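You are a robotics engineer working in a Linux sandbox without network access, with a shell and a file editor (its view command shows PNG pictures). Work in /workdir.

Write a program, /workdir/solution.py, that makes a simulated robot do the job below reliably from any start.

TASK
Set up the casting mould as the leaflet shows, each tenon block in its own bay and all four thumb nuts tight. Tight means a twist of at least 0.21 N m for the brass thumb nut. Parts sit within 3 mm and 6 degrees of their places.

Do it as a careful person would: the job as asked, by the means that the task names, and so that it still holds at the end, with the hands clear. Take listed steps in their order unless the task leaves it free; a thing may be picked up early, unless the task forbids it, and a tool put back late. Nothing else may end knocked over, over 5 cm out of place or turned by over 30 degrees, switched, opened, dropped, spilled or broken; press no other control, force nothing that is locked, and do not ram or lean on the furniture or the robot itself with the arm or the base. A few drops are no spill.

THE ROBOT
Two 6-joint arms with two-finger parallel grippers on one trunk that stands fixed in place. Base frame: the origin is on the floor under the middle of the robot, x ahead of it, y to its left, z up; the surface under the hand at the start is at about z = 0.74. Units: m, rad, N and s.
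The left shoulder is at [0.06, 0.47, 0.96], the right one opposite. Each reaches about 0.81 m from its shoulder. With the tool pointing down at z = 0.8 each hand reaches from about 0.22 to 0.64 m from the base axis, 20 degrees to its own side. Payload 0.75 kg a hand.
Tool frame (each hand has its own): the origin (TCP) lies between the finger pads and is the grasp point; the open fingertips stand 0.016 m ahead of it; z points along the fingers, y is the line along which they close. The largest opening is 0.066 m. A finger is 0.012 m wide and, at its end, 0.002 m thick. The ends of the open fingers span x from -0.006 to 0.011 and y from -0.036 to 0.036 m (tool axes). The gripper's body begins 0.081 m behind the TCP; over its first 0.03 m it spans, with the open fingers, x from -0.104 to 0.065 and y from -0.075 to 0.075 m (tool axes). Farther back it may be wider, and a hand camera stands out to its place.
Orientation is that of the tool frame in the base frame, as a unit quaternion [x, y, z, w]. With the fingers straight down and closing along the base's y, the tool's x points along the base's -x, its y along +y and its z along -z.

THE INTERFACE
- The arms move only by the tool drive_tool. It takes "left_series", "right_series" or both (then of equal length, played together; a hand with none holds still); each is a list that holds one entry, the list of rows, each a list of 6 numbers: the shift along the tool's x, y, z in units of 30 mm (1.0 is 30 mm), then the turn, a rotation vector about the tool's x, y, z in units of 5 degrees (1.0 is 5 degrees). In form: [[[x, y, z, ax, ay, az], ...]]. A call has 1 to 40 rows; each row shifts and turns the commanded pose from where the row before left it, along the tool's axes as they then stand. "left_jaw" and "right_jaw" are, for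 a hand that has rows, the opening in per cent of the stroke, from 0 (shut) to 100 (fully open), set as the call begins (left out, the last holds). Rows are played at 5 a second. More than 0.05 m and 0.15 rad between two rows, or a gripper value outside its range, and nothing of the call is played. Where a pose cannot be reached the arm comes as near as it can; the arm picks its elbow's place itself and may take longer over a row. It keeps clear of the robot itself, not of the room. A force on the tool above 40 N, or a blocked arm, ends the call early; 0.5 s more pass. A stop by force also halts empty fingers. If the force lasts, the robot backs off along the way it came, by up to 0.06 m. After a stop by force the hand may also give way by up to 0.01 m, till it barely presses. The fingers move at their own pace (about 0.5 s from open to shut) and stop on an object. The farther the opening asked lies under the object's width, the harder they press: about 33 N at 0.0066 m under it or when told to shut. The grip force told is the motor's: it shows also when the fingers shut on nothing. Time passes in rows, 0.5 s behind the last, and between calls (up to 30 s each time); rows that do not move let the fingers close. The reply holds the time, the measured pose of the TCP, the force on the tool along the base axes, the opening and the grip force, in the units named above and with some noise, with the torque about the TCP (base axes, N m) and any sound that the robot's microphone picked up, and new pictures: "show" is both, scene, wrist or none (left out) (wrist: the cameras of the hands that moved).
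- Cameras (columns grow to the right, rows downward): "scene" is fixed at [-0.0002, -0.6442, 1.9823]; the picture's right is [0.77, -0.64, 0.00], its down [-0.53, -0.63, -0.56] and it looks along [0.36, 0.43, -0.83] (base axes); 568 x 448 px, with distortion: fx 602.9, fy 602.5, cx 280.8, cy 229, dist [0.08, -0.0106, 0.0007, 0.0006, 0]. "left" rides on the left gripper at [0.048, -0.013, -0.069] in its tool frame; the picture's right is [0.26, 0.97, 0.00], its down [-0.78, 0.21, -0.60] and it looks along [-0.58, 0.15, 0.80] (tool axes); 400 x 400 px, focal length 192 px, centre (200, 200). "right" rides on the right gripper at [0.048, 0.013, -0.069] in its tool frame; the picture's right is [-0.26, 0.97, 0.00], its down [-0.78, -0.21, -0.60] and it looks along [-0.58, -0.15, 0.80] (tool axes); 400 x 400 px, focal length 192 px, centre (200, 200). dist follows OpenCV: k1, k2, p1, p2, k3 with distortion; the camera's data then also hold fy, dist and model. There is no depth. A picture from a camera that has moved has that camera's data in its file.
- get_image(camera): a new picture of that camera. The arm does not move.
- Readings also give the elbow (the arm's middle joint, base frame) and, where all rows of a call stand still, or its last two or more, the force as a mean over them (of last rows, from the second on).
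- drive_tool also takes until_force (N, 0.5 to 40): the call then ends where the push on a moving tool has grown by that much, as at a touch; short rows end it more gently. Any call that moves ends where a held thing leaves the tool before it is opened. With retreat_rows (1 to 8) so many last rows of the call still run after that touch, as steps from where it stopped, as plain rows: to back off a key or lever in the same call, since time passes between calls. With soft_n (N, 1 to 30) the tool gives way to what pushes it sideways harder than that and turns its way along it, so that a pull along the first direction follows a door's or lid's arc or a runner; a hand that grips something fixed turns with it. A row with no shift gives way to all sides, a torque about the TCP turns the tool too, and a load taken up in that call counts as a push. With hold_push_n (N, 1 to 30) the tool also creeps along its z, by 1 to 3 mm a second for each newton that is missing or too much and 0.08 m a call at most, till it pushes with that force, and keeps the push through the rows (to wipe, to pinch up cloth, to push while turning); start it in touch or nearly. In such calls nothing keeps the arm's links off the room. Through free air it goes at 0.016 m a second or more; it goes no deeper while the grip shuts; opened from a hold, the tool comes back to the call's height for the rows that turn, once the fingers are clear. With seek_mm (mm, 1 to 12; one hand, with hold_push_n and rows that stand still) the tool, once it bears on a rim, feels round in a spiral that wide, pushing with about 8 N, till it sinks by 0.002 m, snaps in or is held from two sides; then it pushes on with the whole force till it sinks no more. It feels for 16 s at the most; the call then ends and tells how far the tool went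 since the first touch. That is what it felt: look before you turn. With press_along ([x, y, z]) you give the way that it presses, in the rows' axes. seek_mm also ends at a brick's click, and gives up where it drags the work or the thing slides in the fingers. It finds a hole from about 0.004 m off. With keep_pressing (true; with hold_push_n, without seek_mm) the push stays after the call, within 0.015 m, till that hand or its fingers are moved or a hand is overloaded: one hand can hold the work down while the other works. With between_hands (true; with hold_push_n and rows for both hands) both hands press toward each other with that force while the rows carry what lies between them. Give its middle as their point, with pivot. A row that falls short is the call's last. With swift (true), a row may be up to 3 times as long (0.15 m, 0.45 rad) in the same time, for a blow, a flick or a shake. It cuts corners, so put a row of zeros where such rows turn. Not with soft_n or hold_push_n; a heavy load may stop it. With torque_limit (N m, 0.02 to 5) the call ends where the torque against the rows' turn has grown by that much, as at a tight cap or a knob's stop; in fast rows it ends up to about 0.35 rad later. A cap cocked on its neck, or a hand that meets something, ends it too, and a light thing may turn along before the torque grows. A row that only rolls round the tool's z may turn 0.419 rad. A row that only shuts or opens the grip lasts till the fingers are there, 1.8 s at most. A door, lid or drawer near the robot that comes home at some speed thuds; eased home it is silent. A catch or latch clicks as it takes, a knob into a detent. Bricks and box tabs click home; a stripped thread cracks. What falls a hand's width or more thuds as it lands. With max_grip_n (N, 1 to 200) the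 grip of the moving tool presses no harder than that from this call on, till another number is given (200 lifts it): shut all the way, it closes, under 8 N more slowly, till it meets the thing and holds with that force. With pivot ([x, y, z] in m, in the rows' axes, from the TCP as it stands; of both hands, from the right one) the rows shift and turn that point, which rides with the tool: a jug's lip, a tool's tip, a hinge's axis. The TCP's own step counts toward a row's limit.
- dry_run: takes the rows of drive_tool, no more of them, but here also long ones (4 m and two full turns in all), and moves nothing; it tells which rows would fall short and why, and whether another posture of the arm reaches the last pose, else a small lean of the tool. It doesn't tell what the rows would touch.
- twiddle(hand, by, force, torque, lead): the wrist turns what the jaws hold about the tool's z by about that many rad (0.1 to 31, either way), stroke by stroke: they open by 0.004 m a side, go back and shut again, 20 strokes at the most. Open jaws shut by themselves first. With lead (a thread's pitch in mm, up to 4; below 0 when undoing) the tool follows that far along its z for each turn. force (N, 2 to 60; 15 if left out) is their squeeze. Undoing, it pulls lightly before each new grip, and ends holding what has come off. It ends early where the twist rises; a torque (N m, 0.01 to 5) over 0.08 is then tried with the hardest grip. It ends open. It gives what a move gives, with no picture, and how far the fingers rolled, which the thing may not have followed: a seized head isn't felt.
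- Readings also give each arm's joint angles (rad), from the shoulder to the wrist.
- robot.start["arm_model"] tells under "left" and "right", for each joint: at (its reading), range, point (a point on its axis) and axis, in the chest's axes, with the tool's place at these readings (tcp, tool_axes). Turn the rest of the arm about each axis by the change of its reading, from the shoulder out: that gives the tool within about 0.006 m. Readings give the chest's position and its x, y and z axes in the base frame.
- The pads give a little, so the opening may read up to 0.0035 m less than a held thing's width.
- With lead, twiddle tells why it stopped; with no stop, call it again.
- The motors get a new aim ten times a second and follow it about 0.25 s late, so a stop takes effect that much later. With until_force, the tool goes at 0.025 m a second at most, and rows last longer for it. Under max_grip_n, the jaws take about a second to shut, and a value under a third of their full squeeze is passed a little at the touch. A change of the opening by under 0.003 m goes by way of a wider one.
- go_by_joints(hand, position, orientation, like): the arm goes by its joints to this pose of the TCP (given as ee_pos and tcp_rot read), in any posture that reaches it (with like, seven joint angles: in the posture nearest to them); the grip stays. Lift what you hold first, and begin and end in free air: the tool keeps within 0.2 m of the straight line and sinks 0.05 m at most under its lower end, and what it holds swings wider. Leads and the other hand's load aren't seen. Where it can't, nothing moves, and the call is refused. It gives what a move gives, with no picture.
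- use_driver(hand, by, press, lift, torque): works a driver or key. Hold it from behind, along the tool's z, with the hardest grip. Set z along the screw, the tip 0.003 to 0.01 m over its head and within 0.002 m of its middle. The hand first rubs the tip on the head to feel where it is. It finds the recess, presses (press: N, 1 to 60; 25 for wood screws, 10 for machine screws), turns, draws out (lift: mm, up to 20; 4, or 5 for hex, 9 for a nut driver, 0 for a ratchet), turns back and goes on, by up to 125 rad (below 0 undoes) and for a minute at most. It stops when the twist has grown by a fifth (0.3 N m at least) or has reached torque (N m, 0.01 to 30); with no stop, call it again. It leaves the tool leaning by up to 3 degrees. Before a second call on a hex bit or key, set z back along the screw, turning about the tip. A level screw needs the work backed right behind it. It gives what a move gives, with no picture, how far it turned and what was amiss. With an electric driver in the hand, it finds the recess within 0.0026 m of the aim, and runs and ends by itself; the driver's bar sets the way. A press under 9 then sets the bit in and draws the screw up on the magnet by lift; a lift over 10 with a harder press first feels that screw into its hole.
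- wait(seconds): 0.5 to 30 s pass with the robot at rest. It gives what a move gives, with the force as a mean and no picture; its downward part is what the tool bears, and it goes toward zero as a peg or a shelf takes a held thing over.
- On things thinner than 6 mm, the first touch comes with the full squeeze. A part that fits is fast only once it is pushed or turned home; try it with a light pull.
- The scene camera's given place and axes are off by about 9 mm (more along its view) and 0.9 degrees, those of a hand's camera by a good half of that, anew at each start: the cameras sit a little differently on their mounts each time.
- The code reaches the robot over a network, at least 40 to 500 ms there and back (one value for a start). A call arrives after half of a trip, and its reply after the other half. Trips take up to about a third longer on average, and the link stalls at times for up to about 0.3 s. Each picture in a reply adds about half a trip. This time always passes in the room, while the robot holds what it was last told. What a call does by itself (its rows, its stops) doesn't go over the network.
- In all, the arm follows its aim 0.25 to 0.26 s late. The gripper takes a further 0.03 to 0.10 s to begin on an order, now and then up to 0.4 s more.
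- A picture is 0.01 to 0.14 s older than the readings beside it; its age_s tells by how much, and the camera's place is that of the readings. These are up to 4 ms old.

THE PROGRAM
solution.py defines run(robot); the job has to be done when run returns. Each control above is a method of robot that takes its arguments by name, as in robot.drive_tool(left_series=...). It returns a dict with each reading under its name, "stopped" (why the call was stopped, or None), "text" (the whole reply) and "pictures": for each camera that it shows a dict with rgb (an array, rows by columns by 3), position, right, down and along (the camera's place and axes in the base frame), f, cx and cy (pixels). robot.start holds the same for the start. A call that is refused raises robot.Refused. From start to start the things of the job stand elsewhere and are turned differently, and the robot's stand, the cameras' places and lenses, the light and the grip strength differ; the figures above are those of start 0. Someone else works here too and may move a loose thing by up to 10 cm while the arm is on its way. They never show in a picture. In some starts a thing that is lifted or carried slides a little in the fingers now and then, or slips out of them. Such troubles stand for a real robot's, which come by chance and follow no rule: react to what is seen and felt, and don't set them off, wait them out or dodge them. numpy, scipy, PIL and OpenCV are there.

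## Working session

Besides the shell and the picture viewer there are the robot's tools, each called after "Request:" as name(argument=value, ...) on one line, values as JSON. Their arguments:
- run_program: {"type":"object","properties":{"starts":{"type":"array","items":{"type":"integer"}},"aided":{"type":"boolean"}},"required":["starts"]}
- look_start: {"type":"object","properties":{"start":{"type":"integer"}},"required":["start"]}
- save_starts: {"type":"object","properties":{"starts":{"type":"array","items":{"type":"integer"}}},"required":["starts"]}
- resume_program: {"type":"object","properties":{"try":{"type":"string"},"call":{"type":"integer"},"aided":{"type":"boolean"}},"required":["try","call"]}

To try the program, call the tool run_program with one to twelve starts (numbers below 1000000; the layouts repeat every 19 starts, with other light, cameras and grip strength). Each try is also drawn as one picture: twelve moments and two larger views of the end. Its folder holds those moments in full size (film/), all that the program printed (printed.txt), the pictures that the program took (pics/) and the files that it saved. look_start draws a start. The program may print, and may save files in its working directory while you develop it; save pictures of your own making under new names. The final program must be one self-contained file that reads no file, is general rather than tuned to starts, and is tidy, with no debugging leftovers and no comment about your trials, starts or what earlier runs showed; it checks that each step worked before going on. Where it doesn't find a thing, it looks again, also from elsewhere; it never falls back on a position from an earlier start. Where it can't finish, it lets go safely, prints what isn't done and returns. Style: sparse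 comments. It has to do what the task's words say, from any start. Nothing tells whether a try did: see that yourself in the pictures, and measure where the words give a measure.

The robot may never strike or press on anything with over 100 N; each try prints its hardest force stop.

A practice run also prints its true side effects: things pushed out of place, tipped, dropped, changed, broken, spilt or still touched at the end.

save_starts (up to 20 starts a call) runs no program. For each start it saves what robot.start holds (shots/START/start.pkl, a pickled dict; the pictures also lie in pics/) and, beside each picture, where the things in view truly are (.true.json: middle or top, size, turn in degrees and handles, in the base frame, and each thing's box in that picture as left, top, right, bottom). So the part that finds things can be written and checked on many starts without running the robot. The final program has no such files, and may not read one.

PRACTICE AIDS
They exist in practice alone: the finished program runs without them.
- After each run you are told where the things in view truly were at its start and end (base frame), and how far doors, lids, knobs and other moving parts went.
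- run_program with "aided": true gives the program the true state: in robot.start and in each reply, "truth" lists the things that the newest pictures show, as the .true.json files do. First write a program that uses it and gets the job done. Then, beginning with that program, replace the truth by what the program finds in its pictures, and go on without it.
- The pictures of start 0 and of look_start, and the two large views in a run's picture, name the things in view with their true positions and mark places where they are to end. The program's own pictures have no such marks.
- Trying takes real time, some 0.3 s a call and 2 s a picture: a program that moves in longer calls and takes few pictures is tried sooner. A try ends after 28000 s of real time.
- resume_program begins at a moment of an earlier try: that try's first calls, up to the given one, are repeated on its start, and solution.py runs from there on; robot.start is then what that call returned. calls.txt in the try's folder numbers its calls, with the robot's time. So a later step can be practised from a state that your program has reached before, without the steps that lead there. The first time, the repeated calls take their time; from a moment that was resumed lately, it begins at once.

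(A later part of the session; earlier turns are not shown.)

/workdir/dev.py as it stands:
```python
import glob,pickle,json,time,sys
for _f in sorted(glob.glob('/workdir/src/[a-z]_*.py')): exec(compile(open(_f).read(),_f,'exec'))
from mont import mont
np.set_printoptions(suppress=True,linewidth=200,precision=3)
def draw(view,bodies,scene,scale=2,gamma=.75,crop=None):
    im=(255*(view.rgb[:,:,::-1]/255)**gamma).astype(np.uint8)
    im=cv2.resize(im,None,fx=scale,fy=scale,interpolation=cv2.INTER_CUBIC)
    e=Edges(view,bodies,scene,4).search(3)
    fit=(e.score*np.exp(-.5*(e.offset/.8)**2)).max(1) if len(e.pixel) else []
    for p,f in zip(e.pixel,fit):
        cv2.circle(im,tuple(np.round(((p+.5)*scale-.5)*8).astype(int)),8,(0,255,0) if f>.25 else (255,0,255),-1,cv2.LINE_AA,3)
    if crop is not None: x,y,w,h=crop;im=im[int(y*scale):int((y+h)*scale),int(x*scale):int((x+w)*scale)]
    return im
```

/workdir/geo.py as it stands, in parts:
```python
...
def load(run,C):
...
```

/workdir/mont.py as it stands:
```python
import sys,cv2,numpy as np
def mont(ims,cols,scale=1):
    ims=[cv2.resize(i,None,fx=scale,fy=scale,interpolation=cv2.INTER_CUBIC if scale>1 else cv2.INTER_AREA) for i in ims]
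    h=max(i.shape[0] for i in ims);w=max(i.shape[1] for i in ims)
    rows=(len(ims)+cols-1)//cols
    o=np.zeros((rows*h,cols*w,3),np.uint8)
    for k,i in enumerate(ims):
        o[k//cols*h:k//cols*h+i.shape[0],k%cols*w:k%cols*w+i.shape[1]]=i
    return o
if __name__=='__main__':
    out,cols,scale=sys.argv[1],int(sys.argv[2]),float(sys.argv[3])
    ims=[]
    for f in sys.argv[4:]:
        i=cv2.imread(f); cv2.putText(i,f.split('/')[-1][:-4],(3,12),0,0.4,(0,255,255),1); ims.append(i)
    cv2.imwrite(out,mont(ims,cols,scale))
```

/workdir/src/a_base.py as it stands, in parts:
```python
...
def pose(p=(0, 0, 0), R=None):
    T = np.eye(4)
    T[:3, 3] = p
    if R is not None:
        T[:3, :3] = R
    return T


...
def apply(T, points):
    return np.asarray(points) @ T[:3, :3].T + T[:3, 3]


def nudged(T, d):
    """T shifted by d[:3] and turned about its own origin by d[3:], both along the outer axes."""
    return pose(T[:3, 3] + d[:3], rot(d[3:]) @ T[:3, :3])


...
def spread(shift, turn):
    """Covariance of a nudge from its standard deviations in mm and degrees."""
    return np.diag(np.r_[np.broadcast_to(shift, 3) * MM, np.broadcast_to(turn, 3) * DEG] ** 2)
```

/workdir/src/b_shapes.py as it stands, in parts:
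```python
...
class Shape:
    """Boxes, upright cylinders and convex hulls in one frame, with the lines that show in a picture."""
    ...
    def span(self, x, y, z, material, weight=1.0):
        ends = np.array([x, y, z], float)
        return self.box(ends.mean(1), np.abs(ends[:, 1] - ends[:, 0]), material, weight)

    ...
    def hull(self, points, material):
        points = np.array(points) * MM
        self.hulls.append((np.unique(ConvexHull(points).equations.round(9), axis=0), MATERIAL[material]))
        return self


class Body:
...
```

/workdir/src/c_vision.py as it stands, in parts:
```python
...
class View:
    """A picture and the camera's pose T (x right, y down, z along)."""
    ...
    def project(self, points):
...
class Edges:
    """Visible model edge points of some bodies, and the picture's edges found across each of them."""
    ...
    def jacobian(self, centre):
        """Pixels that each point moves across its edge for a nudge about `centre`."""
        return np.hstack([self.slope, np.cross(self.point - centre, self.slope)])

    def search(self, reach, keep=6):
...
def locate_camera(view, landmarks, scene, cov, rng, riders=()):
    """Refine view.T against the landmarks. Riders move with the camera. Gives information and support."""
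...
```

View /workdir/start0/pics/000_scene.png

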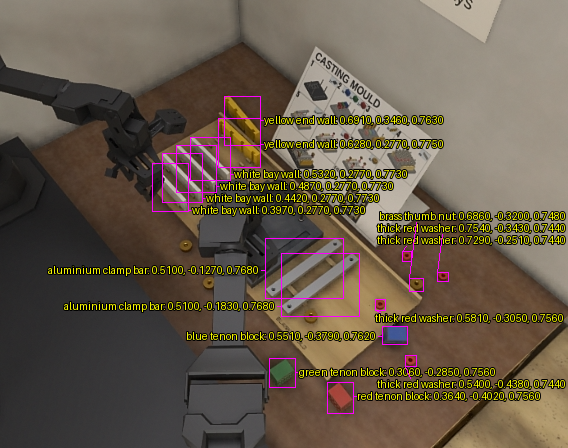

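```bash
cd /workdir && cat kin2.py e5.py e3.py && python3 -c "
import pickle
P=pickle.load(open('tmp/ba2.pkl','rb'))
print(type(P)); 
print({k:round(float(v),2) for k,v in (P[0] if isinstance(P,(tuple,list)) else P).items()})
" ; ls shots/0 shots/0/pics; cat shots/4/pics/*scene*.true.json | head -c 3000
```

```text
from dev import *
import lib0
from scipy.optimize import least_squares
D=pickle.load(open('tmp/kin.pkl','rb'))
def frames(n,q):
    S=lib0.SH[n];A=rot_z(q[0]);e=S+A@rot_y(q[1])@[.06,0,.3];B=A@rot_y(q[1]+q[2]-np.pi/2);w=e+.3*B[:,0];C=B@rot_x(q[3]);E=C@rot_y(q[4])
    return np.array([S,S,e,w,w,w]),np.array([UP,A[:,1],A[:,1],B[:,0],C[:,1],E[:,0]]),E@rot_x(q[5])@lib0.TOOL
def torque(n,q):
    P,A,R=frames(n,q);e,w=P[2],P[3]
    ms=[(0.8,P[0]+.7*(e-P[0]),2),(0.8,e+.55*(w-e),3),(.8,w+R@[-.02,0,.09],6)]
    t=np.zeros(6)
    for m,c,k in ms: t[:k]+=(np.cross(c-P[:k],-9.81*m*UP)*A[:k]).sum(1)
    return t
def design(d,terms):
    P,A,R=frames(d['n'],d['q']);c=d['read'][:3,3];J=np.vstack([np.cross(A,c-P).T,A.T]);t=torque(d['n'],d['q']);cols=[];sd=[]
    Rc=d['tool'][:3,:3]
    def add(M,s): cols.append(M);sd.extend(np.broadcast_to(s,M.shape[1]))
    add(J,.03);add(np.block([[Rc,0*Rc],[0*Rc,Rc]]),[.004]*3+[.008]*3)
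    if 'base' in terms:
        r=c-P[0];K=np.array([np.cross(a,r) for a in np.eye(3)]).T;add(np.block([[np.eye(3),K],[0*K,np.eye(3)]]),[.003]*3+[.005]*3)
    if 'grav' in terms: add((J*t)[:,1:],[.005,.005,.03,.03,.03])
    if 'gsign' in terms: add((J*np.tanh(t/.03))[:,3:],.01)
    if 'fric' in terms: add(J*(d['qc']-d['q']),.5)
    if 'sin' in terms: add(J*np.sin(d['q']),.01);add(J*np.cos(d['q']),.01)
    if 'gain' in terms: add(J*(d['q']-[0,.5,1.2,0,1,0]),.01)
    return np.hstack(cols),np.array(sd)
U=np.r_[[1e3]*3,[1/DEG]*3]
for terms in ['','base','grav','gsign','fric','sin','gain','base grav gsign fric gain']:
  print('==',terms)
  for g in range(4):
    G=D[22*g:22*g+22];M=[design(d,terms) for d in G];sd=M[0][1];y=[gap(d['read'],d['T']) for d in G]
    W=[np.linalg.inv(np.linalg.inv(d['info'])+spread(.3,.05)) for d in G]
    def fit(idx):
        H=np.diag(1/sd**2)+sum(M[i][0].T@W[i]@M[i][0] for i in idx);return np.linalg.solve(H,sum(M[i][0].T@W[i]@y[i] for i in idx))
    r=np.array([y[i]-M[i][0]@fit([j for j in range(22) if j!=i]) for i in range(22)]);x=fit(range(22))
    print(np.round(np.sqrt((r**2).mean(0))*U,2),np.round(x[:6]/DEG,1) if not terms else '',np.round(x[6:12]*U,1) if not terms else np.round(x[12:]*1e3,1) if len(terms)<6 else '')
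def run(robot):
    L=Arm(robot,'left');R=Arm(robot,'right');log=[]
    R.move([.3,-.4,1.05],DOWN)
    def err(o,p,Rt): return np.r_[(o['left_ee_pos']-p)*1e3,np.degrees(Rot.from_matrix(Rot.from_quat(o['left_tcp_rot']).as_matrix()@Rt.T).as_rotvec())]
    def go(wps):
        rows=[]
        for p,Rt,n in wps:
            d=p-L.cp;rv=Rot.from_matrix(L.cR.T@Rt).as_rotvec()
            for i in range(n):
                rows.append([float(v) for v in np.r_[L.cR.T@d/n/.03,np.degrees(rv/n)/5]]);L.cR=L.cR@Rot.from_rotvec(rv/n).as_matrix()
            L.cp=p.copy()
        return robot.drive_tool(left_series=[rows])
    for p,Rt in(([.64,.07,.89],ori(-35,48)),([.50,.12,.88],ori(-90,25))):
      p=np.array(p);L.move(p+[0,0,.04],Rt)
      for mode in('up','side','small'):
        c=p.copy();cR=Rt;out=[]
        for it in range(6):
            if mode=='up': o=go([(c+[0,0,.03],cR,2),(c,cR,6)])
            if mode=='side': o=go([(c+[.006,.008,.03],Rz(2)@Rx(1)@cR,2),(c+[0,0,.008],cR,4),(c,cR,3)])
            if mode=='small': o=go([(c+[0,0,.004],cR,1),(c,cR,1)])
            e=err(o,p,Rt);out.append(e);g=.8 if it else 1
            if it<5: c=c-g*e[:3]*1e-3;cR=Rot.from_rotvec(-g*np.radians(e[3:])).as_matrix()@cR
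        for it in range(3):
            c=c-[0,0,.003];out.append(err(go([(c,cR,2)]),p,Rt))
        log.append((mode,np.array(out)))
      L.move(p+[0,0,.04],Rt)
    pickle.dump(log,open('log.pkl','wb'))
def look(n,eye,at,up):
    s=1 if n=='left' else -1
    Cam=np.array([[.26*s,.97,0],[-.78,.21*s,-.6],[-.58,.15*s,.8]]).T
    z=np.array(at)-eye;z/=np.linalg.norm(z);x=np.cross(up,z);x/=np.linalg.norm(x)
    R=Rot.from_matrix(np.c_[x,np.cross(z,x),z]@Rx(-22)@Cam.T).as_matrix()
    return np.array(eye)-R@[.048,-.013*s,-.069],R
def run(robot):
    L=Arm(robot,'left');R=Arm(robot,'right');log=[]
    R.move([.3,-.4,1.05],DOWN)
    def step(d,tag,extra=0,**k):
        p=L.cp+np.array(d)*1e-3;rows=L.rows(p,L.cR)+[[0]*6]*extra
        o=robot.drive_tool(left_series=[rows],**k);L.cp=p;L.upd(o)
        log.append(dict(tag=tag,cp=p,cR=L.cR,o=o));return o
    for p,Ro in(([.60,.07,.93],ori(-35,42)),([.40,.1,.92],ori(-40,5))):
        L.move(p,Ro)
        for ax in(2,0,1):
            out=[];p0=L.p.copy();c0=L.cp.copy()
            for s in[-1.5]*7+[1.5]*10+[-1.5]*3:
                step(np.eye(3)[ax]*s,ax);out.append('%.1f:%s'%((L.cp-c0)[ax]*1e3,','.join('%.1f'%v for v in (L.p-p0)*1e3)))
            print(ax,'err0',np.round((p0-c0)*1e3,1),' '.join(out))
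        for k in range(3):
            o=robot.wait(seconds=2);L.upd(o);print('wait',np.round((L.p-L.cp)*1e3,1),o['left_wrist_force'])
    L.move([.3,.2,1.05],DOWN)
    pics=[]
    G=np.array([.36,-.10,1.0])
    p,Ro=look('left',[.36,.135,1.06],G+[0,0,.06],[0,0,1.]);L.move(p,Ro)
    for roll,jaw in((90,100),(90,0),(45,100),(0,100),(-45,100),(-90,100),(-90,0),(-135,0),(-180,0)):
        R.move(G,ori(0,0,roll*.999),jaw=jaw)
        pics.append(robot.drive_tool(left_series=[[[0]*6]*3],show='wrist'))
    R.move(G,ori(0,0,-90));R.move([.3,-.3,1.05],DOWN)
    for jaw in(100,60,30,12,0):
        pics.append(robot.drive_tool(left_series=[[[0]*6]*4],left_jaw=jaw,show='wrist'));print(jaw,pics[-1]['left_grip_width'],pics[-1]['left_grip_force'])
    pickle.dump((log,pics),open('log.pkl','wb'))
<class 'tuple'>
{'px': 111.74, 'py': 107.73, 'pz': 21.83, 'sx': 95.89, 'sy': 41.97, 'sd': 7.19, 'st': 99.11, 'sj': 75.86, 'cd': 15.43, 'ch': 4.37, 'kx': 45.87, 'ky': 46.93, 'kw': 34.11, 'kl': 47.11, 'gy': 82.96, 'gw': 17.34, 'gl': 167.26, 't0': -124.87, 't1': 165.45, 'ty0': -380.12, 'ty1': 379.53, 'rw': 8.88, 'rh': 20.38, 'wy': 254.98, 'ys': 46.06, 'yw': 11.0, 'yd': 6.42, 'bh': 95.93, 'bd': 8.36, 'lx': 199.32, 'ly0': -250.83, 'ly1': 171.12, 'lz': -6.99, 'ltx': 336.31, 'ltz': 226.57, 'ox': 14.96}
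shots/0:
pics
start.pkl

shots/0/pics:
000_left.json
000_left.png
000_left.true.json
000_right.json
000_right.png
000_right.true.json
000_scene.json
000_scene.png
000_scene.true.json
{"time_s": 0.0, "things": [{"name": "red tenon block", "centre": [0.35, -0.262, 0.756], "size": [0.045, 0.032, 0.032], "yaw": 158.0, "tilt": 0, "foot_top_z": [0.74, 0.772], "box": [192, 339, 216, 363]}, {"name": "green tenon block", "centre": [0.425, -0.238, 0.768], "size": [0.045, 0.032, 0.032], "yaw": -82.0, "tilt": 0, "foot_top_z": [0.752, 0.784], "box": [221, 314, 246, 342]}, {"name": "blue tenon block", "centre": [0.561, -0.252, 0.768], "size": [0.045, 0.032, 0.032], "yaw": -113.0, "tilt": 0, "foot_top_z": [0.752, 0.784], "box": [285, 298, 302, 324]}, {"name": "yellow end wall", "centre": [0.631, 0.277, 0.775], "size": [0.166, 0.016, 0.046], "yaw": -90.0, "tilt": 0, "foot_top_z": [0.752, 0.798], "box": [210, 179, 239, 218]}, {"name": "yellow end wall", "centre": [0.678, 0.277, 0.775], "size": [0.166, 0.016, 0.046], "yaw": -90.0, "tilt": 0, "foot_top_z": [0.752, 0.798], "box": [225, 175, 254, 214]}, {"name": "white bay wall", "centre": [0.447, 0.277, 0.773], "size": [0.161, 0.01, 0.042], "yaw": -90.0, "tilt": 0, "foot_top_z": [0.752, 0.794], "box": [150, 196, 175, 235]}, {"name": "white bay wall", "centre": [0.492, 0.277, 0.773], "size": [0.161, 0.01, 0.042], "yaw": -90.0, "tilt": 0, "foot_top_z": [0.752, 0.794], "box": [166, 192, 190, 230]}, {"name": "white bay wall", "centre": [0.537, 0.277, 0.773], "size": [0.161, 0.01, 0.042], "yaw": -90.0, "tilt": 0, "foot_top_z": [0.752, 0.794], "box": [180, 188, 206, 227]}, {"name": "white bay wall", "centre": [0.582, 0.277, 0.773], "size": [0.161, 0.01, 0.042], "yaw": -90.0, "tilt": 0, "foot_top_z": [0.752, 0.794], "box": [195, 185, 221, 222]}, {"name":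 "aluminium clamp bar", "centre": [0.56, -0.127, 0.768], "size": [0.024, 0.22, 0.012], "yaw": -90.0, "tilt": 0, "foot_top_z": [0.762, 0.774], "box": [220, 263, 310, 300]}, {"name": "aluminium clamp bar", "centre": [0.665, -0.415, 0.746], "size": [0.024, 0.22, 0.012], "yaw": -85.0, "tilt": 0, "foot_top_z": [0.74, 0.752], "box": [331, 323, 422, 377]}, {"name": "thick red washer", "centre": [0.411, -0.355, 0.75], "size": [0.022, 0.022, 0.009], "yaw": -130.0, "tilt": 40, "foot_top_z": [0.737, 0.764], "box": [246, 366, 258, 378]}, {"name": "thick red washer", "centre": [0.326, -0.162, 0.744], "size": [0.022, 0.022, 0.009], "yaw": 98.0, "tilt": 0, "foot_top_z": [0.74, 0.749], "box": [171, 326, 182, 335]}, {"name": "thick red washer", "centre": [0.534, -0.173, 0.756], "size": [0.022, 0.022, 0.009], "yaw": -130.0, "tilt": 0, "foot_top_z": [0.752, 0.761], "box": [260, 295, 271, 303]}, {"name": "thick red washer", "centre": [0.337, 0.018, 0.744], "size": [0.022, 0.022, 0.009], "yaw": 109.0, "tilt": 0, "foot_top_z": [0.74, 0.749], "box": [149, 281, 159, 289]}, {"name": "brass thumb nut", "centre": [0.734, -0.262, 0.748], "size": [0.03, 0.03, 0.016], "yaw": -41.0, "tilt": 0, "foot_top_z": [0.74, 0.756], "box": [356, 290, 369, 302]}]}
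```

```bash
cd /workdir && cat > tmp/g1.py <<'E'
import sys;sys.path.insert(0,'/workdir')
from dev import *
log,pics=pickle.load(open('runs/006_start3/log.pkl','rb'))
ims=[(255*(p['pictures']['left']['rgb'][:,:,::-1]/255)**.55).astype(np.uint8) for p in pics]
cv2.imwrite('tmp/a.png',mont(ims[:9],3,1.25))
cv2.imwrite('tmp/b.png',mont(ims[9:],3,1.25))
E
python3 tmp/g1.py
```

```text
(no output)
```

View /workdir/tmp/a.png

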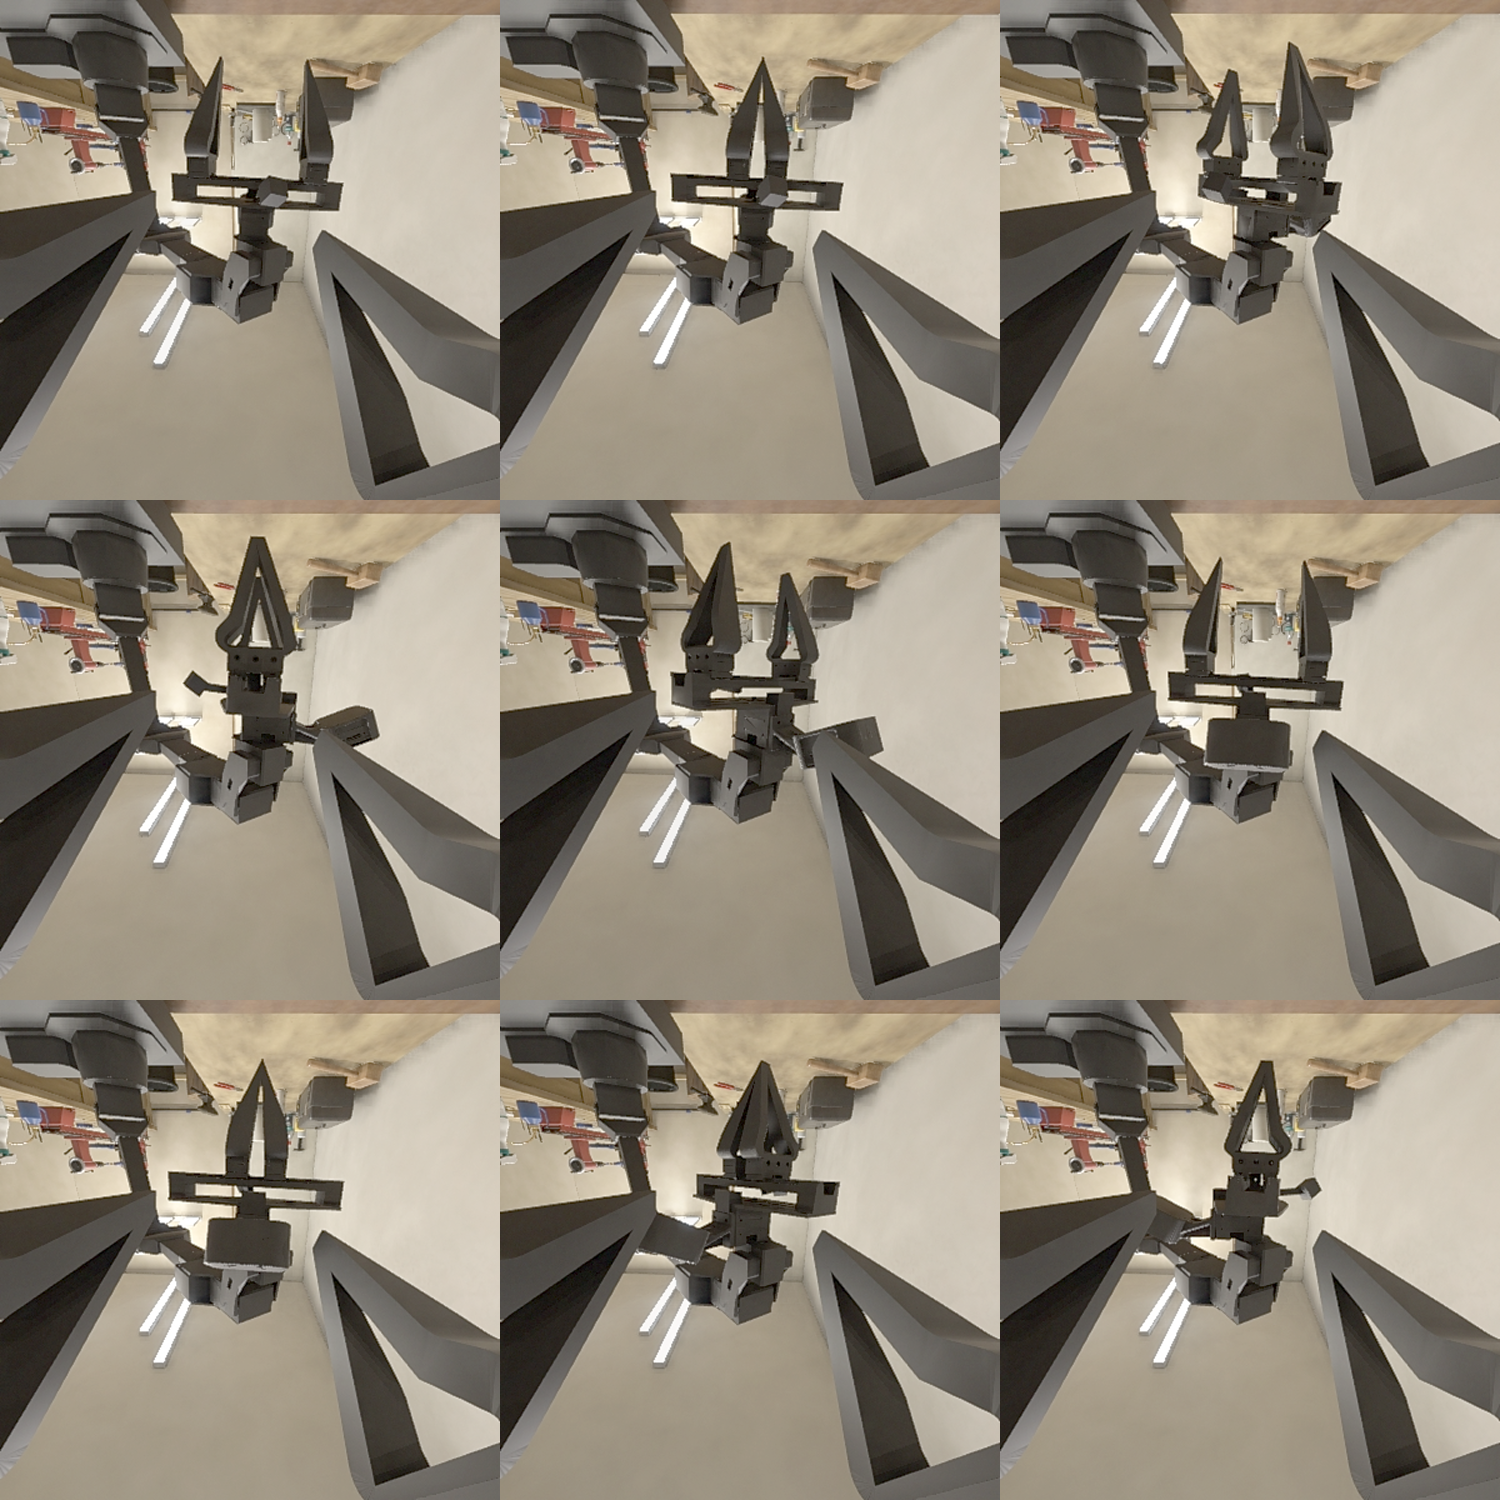

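View /workdir/tmp/b.png

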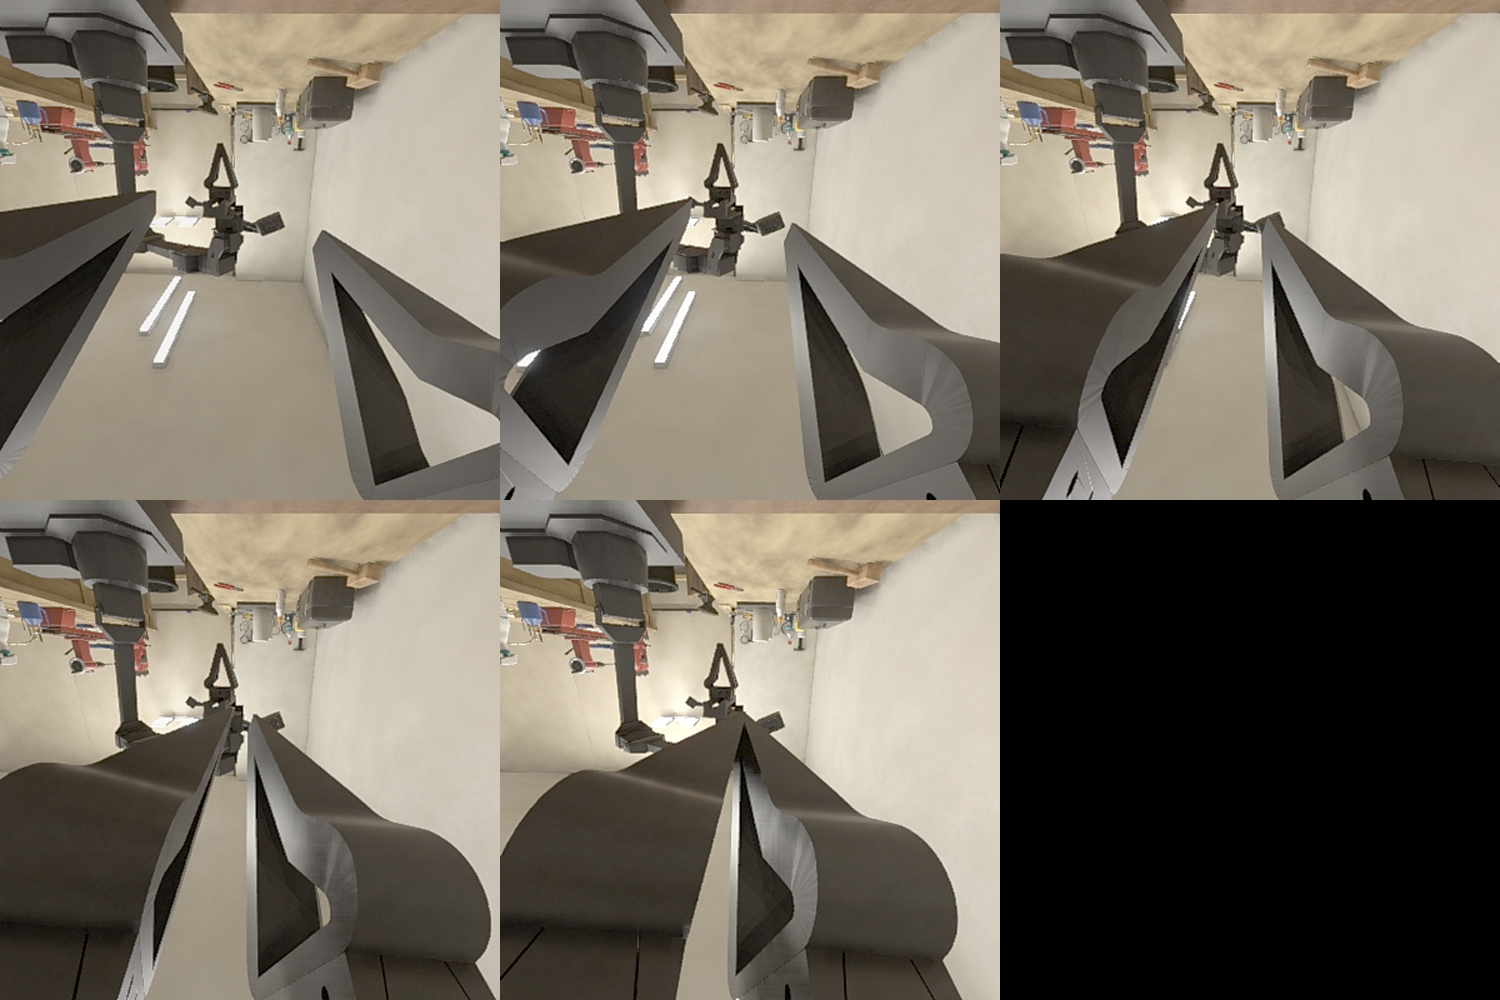

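```bash
cd /workdir && cat > tmp/g2.py <<'E'
import sys;sys.path.insert(0,'/workdir')
from dev import *
log,pics=pickle.load(open('runs/006_start3/log.pkl','rb'))
def tool(o,n): return pose(o[n+'_ee_pos'],Rotation.from_quat(o[n+'_tcp_rot']).as_matrix())
# fit relative error from hand-picked points (montage coords /1.25)
pts={0:[((221,57),(2.5,'a',16)),((308,59),(2.5,'b',16))],1:[((263,57),(2.5,0,16))],5:[((221,560-500),(2.5,'a',16)),((305,561-500),(2.5,'b',16))],6:[((263,59),(2.5,0,16))],8:[((266,61),(2.5,0,16))]}
for k,L in pts.items():
    v=View(pics[k]['pictures']['left']);T=tool(pics[k],'right')
    for y in(-34,0,34): print(k,y,((v.project(apply(T,np.array([2.5,y,16])*MM))+.5)*1.25).round(1),end=' | ')
    print(L, pics[k]['right_grip_width'], norm(v.T[:3,3]-T[:3,3]))
S=5;ims=[]
for k,ax in((0,1),(6,1),(8,0)):
    v=View(pics[k]['pictures']['left']);T=tool(pics[k],'right')
    u,z=np.meshgrid(np.arange(-115,85,1/S),np.arange(35,-215,-1/S));P=np.zeros(u.shape+(3,));P[...,ax]=u;P[...,2]=z
    px=v.project(apply(T,P*MM)).astype(np.float32)
    im=cv2.remap((255*(v.rgb[:,:,::-1]/255)**.5).astype(np.uint8),px[...,0],px[...,1],cv2.INTER_CUBIC)
    for g in range(-110,85,10): cv2.line(im,((g+115)*S,0),((g+115)*S,2000),(0,0,255) if g%50==0 else (255,200,0),1)
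    for g in range(30,-215,-10): cv2.line(im,(0,(35-g)*S),(2000,(35-g)*S),(0,0,255) if g%50==0 else (255,200,0),1)
    ims.append(im)
cv2.imwrite('tmp/a.png',cv2.resize(np.hstack(ims),None,fx=.65,fy=.65,interpolation=cv2.INTER_AREA))
E
python3 tmp/g2.py
```

```text
0 -34 [208.3  46.6] | 0 0 [251.2  46.3] | 0 34 [294.2  46. ] | [((221, 57), (2.5, 'a', 16)), ((308, 59), (2.5, 'b', 16))] 0.0662 0.2468744620247303
1 -34 [207.5  45.8] | 1 0 [250.7  45.4] | 1 34 [293.9  44.9] | [((263, 57), (2.5, 0, 16))] 0.0001 0.24583095818061648
5 -34 [292.4  44.9] | 5 0 [250.   45.1] | 5 34 [207.5  45.4] | [((221, 60), (2.5, 'a', 16)), ((305, 61), (2.5, 'b', 16))] 0.0657 0.24545470050500154
6 -34 [292.5  45.3] | 6 0 [250.2  45.4] | 6 34 [207.8  45.6] | [((263, 59), (2.5, 0, 16))] 0.0 0.24571963698491825
8 -34 [254.6  24.2] | 8 0 [253.2  45.5] | 8 34 [252.2  60.8] | [((266, 61), (2.5, 0, 16))] 0.0 0.24548975538706294
```

View /workdir/tmp/a.png

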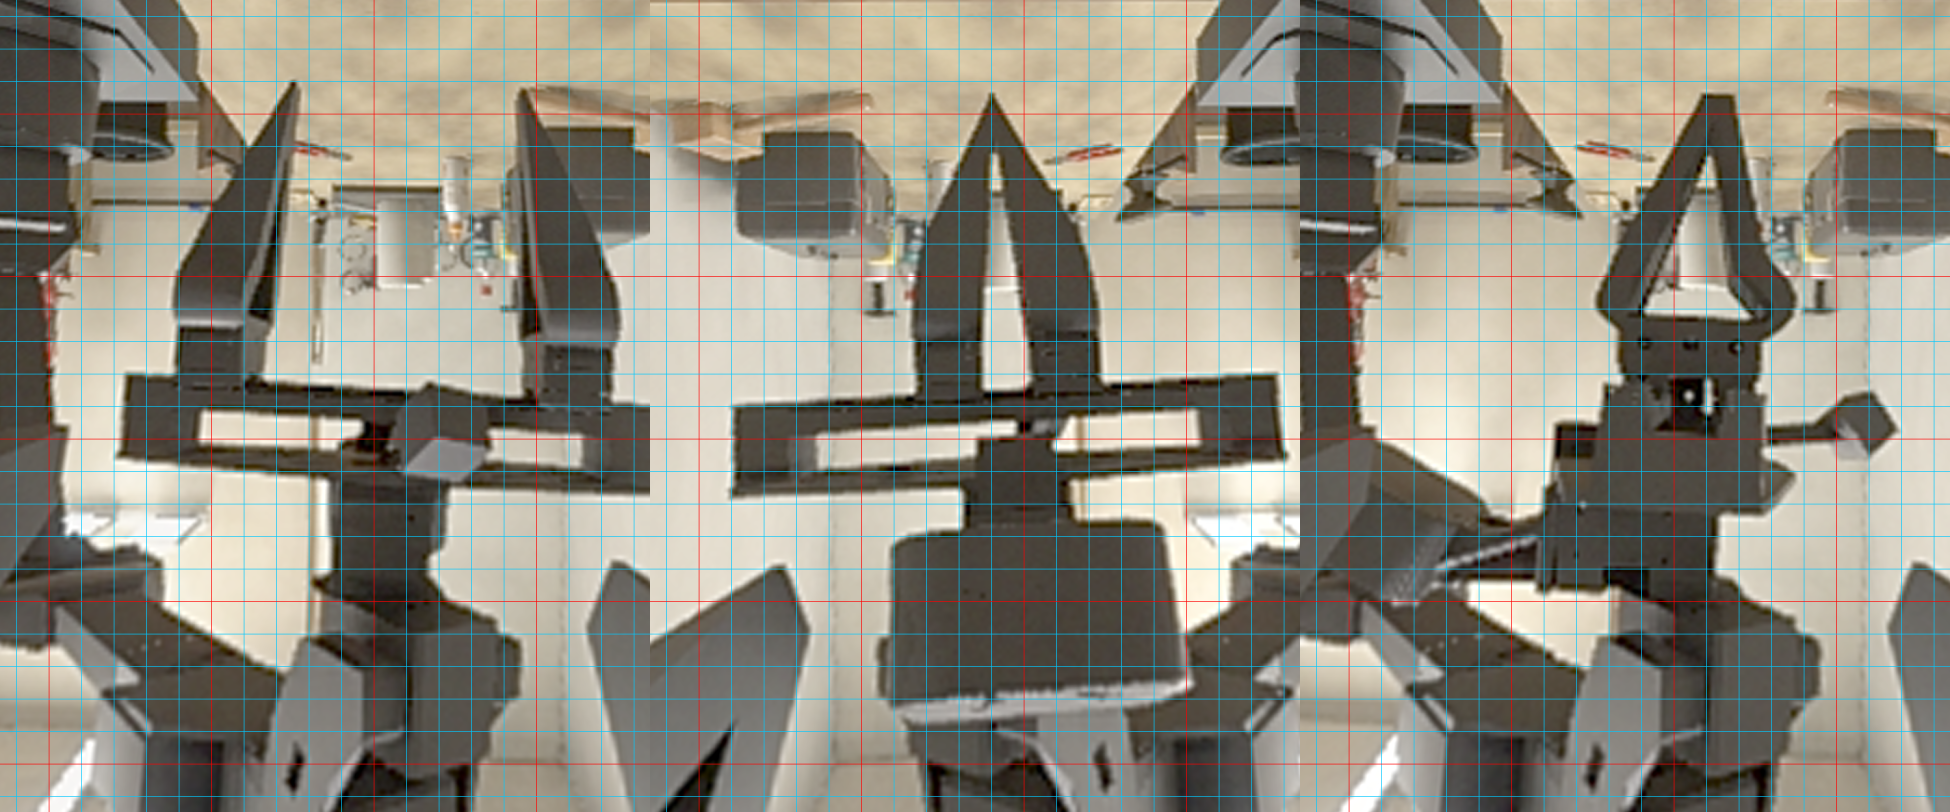

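```bash
cd /workdir && export OPENBLAS_NUM_THREADS=1 && cat > tmp/g3.py <<'E'
import sys;sys.path.insert(0,'/workdir')
from dev import *
def tool(o,n): return pose(o[n+'_ee_pos'],Rotation.from_quat(o[n+'_tcp_rot']).as_matrix())
log,pics=pickle.load(open('runs/006_start3/log.pkl','rb'))
G=[[(p,'left') for p in pics[9:13]]]
for k in range(19):
    o=pickle.load(open(f'shots/{k}/start.pkl','rb'))
    G+=[[(o,'left')],[(o,'right')]]
names='x0 tip a0 a1 b0 b1 c0 c1 d0 d1'.split()
P=np.array([2.5,16,4.5,17.5,0,4,1.5,20.5,4.5,17.5]);SD=np.array([1,1,1,2,1,2,1,2,1,2.])
def corners(P,w):
    x0,tip,a0,a1,b0,b1,c0,c1,d0,d1=P
    return np.array([[[(x0+h*a,g*(w/2+y),z) for a,y,z in((a0,b0,tip),(a1,b1,tip-38),(d0,c0,tip),(d1,c1,tip-38))] for h in(-1,1)] for g in(-1,1)])
def build(P,w):
    C=corners(P,w);s=Shape()
    for c in C:
        s.hull(c.reshape(-1,3),'black');c=c*MM
        s.lines+=[(c[h,k],c[h,k+1],1,0) for h in(0,1) for k in(0,2)]+[(c[0,k],c[1,k],2,0) for k in(0,2)]+[(c[h,0],c[h,2],1,0) for h in(0,1)]
    return s
V=[]
for g in G:
    L=[]
    for o,n in g:
        v=View(o['pictures'][n]);v.T=inv(tool(o,n))@v.T;v.T0=v.T.copy();v.w=o[n+'_grip_width']*1e3;v.w=66 if v.w>65 else v.w;L.append(v)
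    V.append(L)
floor=Body('t',Shape().span((-2000,2000),(-2000,2000),(300,310),'tray',0),np.eye(4))
rng=np.random.default_rng(0);cov=spread(3.5,.45);ci=np.linalg.inv(cov)
for L in V:
    v=L[0];b=Body('f',build(P,v.w),np.eye(4));locate_camera(v,[b],[b,floor],cov,rng)
    for u in L:u.T=v.T.copy()
P0=P.copy()
for it in range(12):
    H=np.diag(1/SD**2);gr=(P0-P)/SD**2;loc=[];sig=max(.5,2.5*.7**it);fits=[]
    for L in V:
        A=[];r=[];W=[]
        for v in L:
            b=Body('f',build(P,v.w),np.eye(4));e=Edges(v,[b],[b,floor],3).search(7)
            ln=np.array([(l[0],l[1]) for l in b.shape.lines]);d=ln[:,1]-ln[:,0]
            t=(((e.point[:,None]-ln[:,0])*d).sum(2)/(d*d).sum(1)).clip(0,1);k=norm(ln[:,0]+t[...,None]*d-e.point[:,None],axis=2).argmin(1);t=t[np.arange(len(k)),k][:,None]
            JP=[]
            for j in range(len(P)):
                l2=np.array([(l[0],l[1]) for l in build(P+np.eye(len(P))[j]*.01,v.w).lines])-ln
                JP.append(((l2[k,0]*(1-t)+l2[k,1]*t)*e.slope).sum(1)/.01)
            sh=e.score*np.exp(-.5*(e.offset/sig)**2);fits.append(np.mean(sh.max(1)));sh/=sh.sum(1,keepdims=True)+.12
            A.append(np.c_[np.array(JP).T,-e.jacobian(v.T[:3,3])]);W.append(sh.sum(1)*e.weight*.25/sig**2);r.append((sh*e.offset).sum(1)/(sh.sum(1)+1e-9))
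        A=np.vstack(A);W=np.concatenate(W);r=np.concatenate(r);n=len(P)
        h=(A.T*W)@A;g=A.T@(W*r);h[n:,n:]+=ci;g[n:]+=ci@gap(L[0].T,L[0].T0);hi=np.linalg.inv(h[n:,n:])
        H+=h[:n,:n]-h[:n,n:]@hi@h[n:,:n];gr+=g[:n]-h[:n,n:]@hi@g[n:];loc.append((h,g,hi))
    dP=np.linalg.solve(H,gr);P=P+dP
    for L,(h,g,hi) in zip(V,loc):
        T=nudged(L[0].T,hi@(g[n:]-h[n:,:n]@dP))
        for v in L:v.T=T
print(dict(zip(names,P.round(2))),np.sqrt(np.diag(np.linalg.inv(H))),np.round(fits,2))
D=np.array([gap(L[0].T0,L[0].T) for L in V])*np.r_[[1e3]*3,[1/DEG]*3];print(D[0],D[7],D[8],D[15],D[16]);print(D.mean(0),D.std(0));print(np.sqrt(np.diag(loc[5][2]))*np.r_[[1e3]*3,[1/DEG]*3])
ims=[]
for v in V[0]+[V[k][0] for k in(1,2,3,4)]:
    b=Body('f',build(P,v.w),np.eye(4));ims.append(draw(v,[b],[b,floor],1.25,.55))
cv2.imwrite('tmp/a.png',mont(ims,4))
E
python3 tmp/g3.py; python3 kin2.py | head -5;  python3 kin2.py | sed -n 6,10p
```

```text
{'x0': np.float64(2.6), 'tip': np.float64(15.71), 'a0': np.float64(4.86), 'a1': np.float64(17.12), 'b0': np.float64(0.19), 'b1': np.float64(3.21), 'c0': np.float64(1.43), 'c1': np.float64(20.24), 'd0': np.float64(4.32), 'd1': np.float64(16.56)} [0.502 0.529 0.045 0.055 0.093 0.099 0.987 1.594 0.919 0.541] [0.33 0.33 0.16 0.18 0.43 0.42 0.47 0.48 0.45 0.47 0.51 0.43 0.47 0.45 0.48 0.41 0.44 0.49 0.46 0.44 0.46 0.49 0.45 0.46 0.5  0.44 0.4  0.42 0.52 0.46 0.45 0.54 0.47 0.44 0.3  0.44 0.46 0.43 0.43
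 0.33 0.41 0.36]
[ 1.597  3.801 -0.305  0.491  0.313 -0.463] [ 2.339  2.229 -1.4    0.44   0.195 -0.689] [-2.649  2.326  0.544 -0.397  0.161  0.163] [-1.202  4.185  3.279  0.137 -0.279 -0.208] [-0.48  -1.226 -0.376 -0.044 -0.36  -0.327]
[-0.033  0.724  0.092  0.073 -0.01  -0.012] [4.032 3.194 3.978 0.268 0.197 0.39 ]
[0.319 0.705 0.366 0.298 0.322 0.311]
== 
[0.98 1.08 1.24 0.22 0.12 0.11] [-0.6  0.9 -1.1  1.9  1.1 -1.5] [ 3.7  3.2  1.6  0.  -0.4 -0.3]
[1.12 1.65 1.37 0.29 0.18 0.16] [ 1.1  1.1 -1.2 -3.9  1.3 -0. ] [ 0.3  5.1 -4.4 -0.2  0.1 -0.2]
[0.52 0.61 0.97 0.17 0.13 0.08] [-0.  -0.1 -0.  -0.2  0.3 -4.3] [-0.3  0.9 -4.2  0.3  0.3 -0.2]
[0.6  0.34 0.6  0.04 0.08 0.03] [-0.2 -0.2  0.4  0.8 -0.6 -1.5] [ 2.9  1.7 -6.8 -0.2 -0.4 -0.1]
== base
[0.3  0.37 0.26 0.06 0.08 0.03]  [  2.5  -2.8   2.    2.2 -11.8  -0.2]
[0.58 0.34 0.49 0.07 0.1  0.06]  [ 4.   3.7  1.4 -7.5 -6.7  0.5]
[0.33 0.18 0.3  0.04 0.07 0.03]  [-1.4  0.1  0.7  1.1 12.9  0. ]
[0.25 0.18 0.29 0.03 0.06 0.03]  [-2.1 -1.2  1.1  0.2 -1.3 -0.1]
```

View /workdir/tmp/a.png

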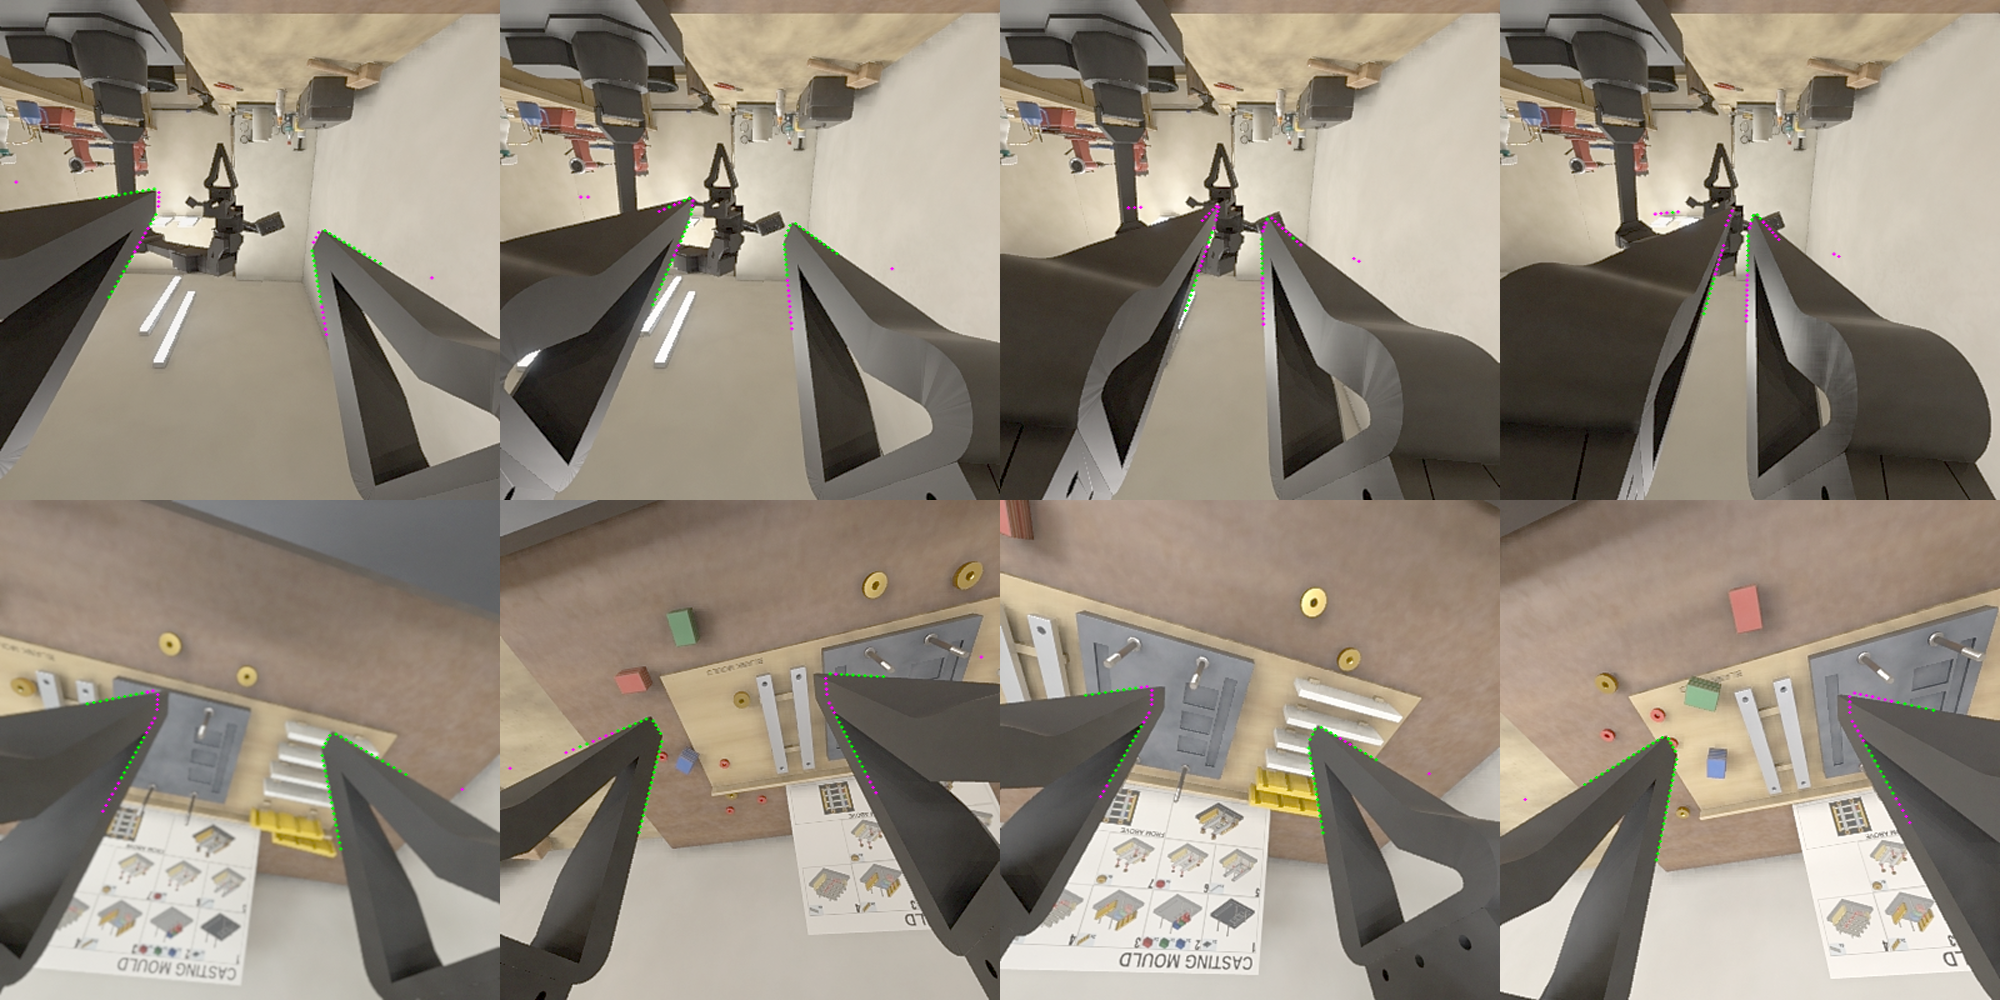

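```bash
cd /workdir && export OPENBLAS_NUM_THREADS=1 && python3 - <<'E'
s=open('tmp/g3.py').read()
s=s.replace("d0 d1'.split()","d0 d1 k'.split()").replace("P=np.array([2.5,16,4.5,17.5,0,4,1.5,20.5,4.5,17.5]);SD=np.array([1,1,1,2,1,2,1,2,1,2.])","P=np.array([2.5,16,4.5,17.5,0,3.5,1.5,19,4.5,17,2]);SD=np.array([1,1,1,2,1,2,1,2,1,2.,2])")
s=s.replace("x0,tip,a0,a1,b0,b1,c0,c1,d0,d1=P","x0,tip,a0,a1,b0,b1,c0,c1,d0,d1,k=P;w=w*(1+k/33)").replace("sig=max(.5,2.5*.7**it)","sig=max(.5,4*.75**it)").replace("range(12)","range(14)").replace(".search(7)",".search(9)")
s=s.replace("ims.append(draw(v,[b],[b,floor],1.25,.55))","ims.append(draw(v,[b],[b,floor],2,.55,(75,125,250,175)))")
open('tmp/g3.py','w').write(s)
E
python3 tmp/g3.py
```

```text
{'x0': np.float64(2.66), 'tip': np.float64(15.64), 'a0': np.float64(5.01), 'a1': np.float64(16.72), 'b0': np.float64(0.86), 'b1': np.float64(3.64), 'c0': np.float64(1.48), 'c1': np.float64(17.59), 'd0': np.float64(4.45), 'd1': np.float64(12.9), 'k': np.float64(-0.23)} [0.629 0.882 0.071 0.081 0.103 0.111 1.    1.669 0.999 0.609 0.385] [0.21 0.19 0.18 0.1  0.39 0.38 0.42 0.42 0.37 0.4  0.36 0.45 0.36 0.41 0.45 0.37 0.42 0.44 0.46 0.47 0.42 0.49 0.4  0.47 0.46 0.48 0.33 0.45 0.45 0.41 0.43 0.49 0.44 0.51 0.41 0.4  0.49 0.44 0.36
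 0.33 0.45 0.35]
[ 0.459  5.158  0.003  1.038  0.655 -0.607] [ 0.579  5.389  5.325 -0.132 -0.225  0.173] [-1.738  2.62  -0.448 -0.461 -0.243  0.357] [-0.858  4.09   1.557  0.255 -0.205 -0.288] [-0.096 -1.01  -2.144 -0.132 -0.353 -0.2  ]
[-0.051  0.566  0.114  0.091 -0.066 -0.084] [3.903 3.562 4.484 0.298 0.304 0.255]
[0.359 0.722 0.401 0.302 0.356 0.331]
```

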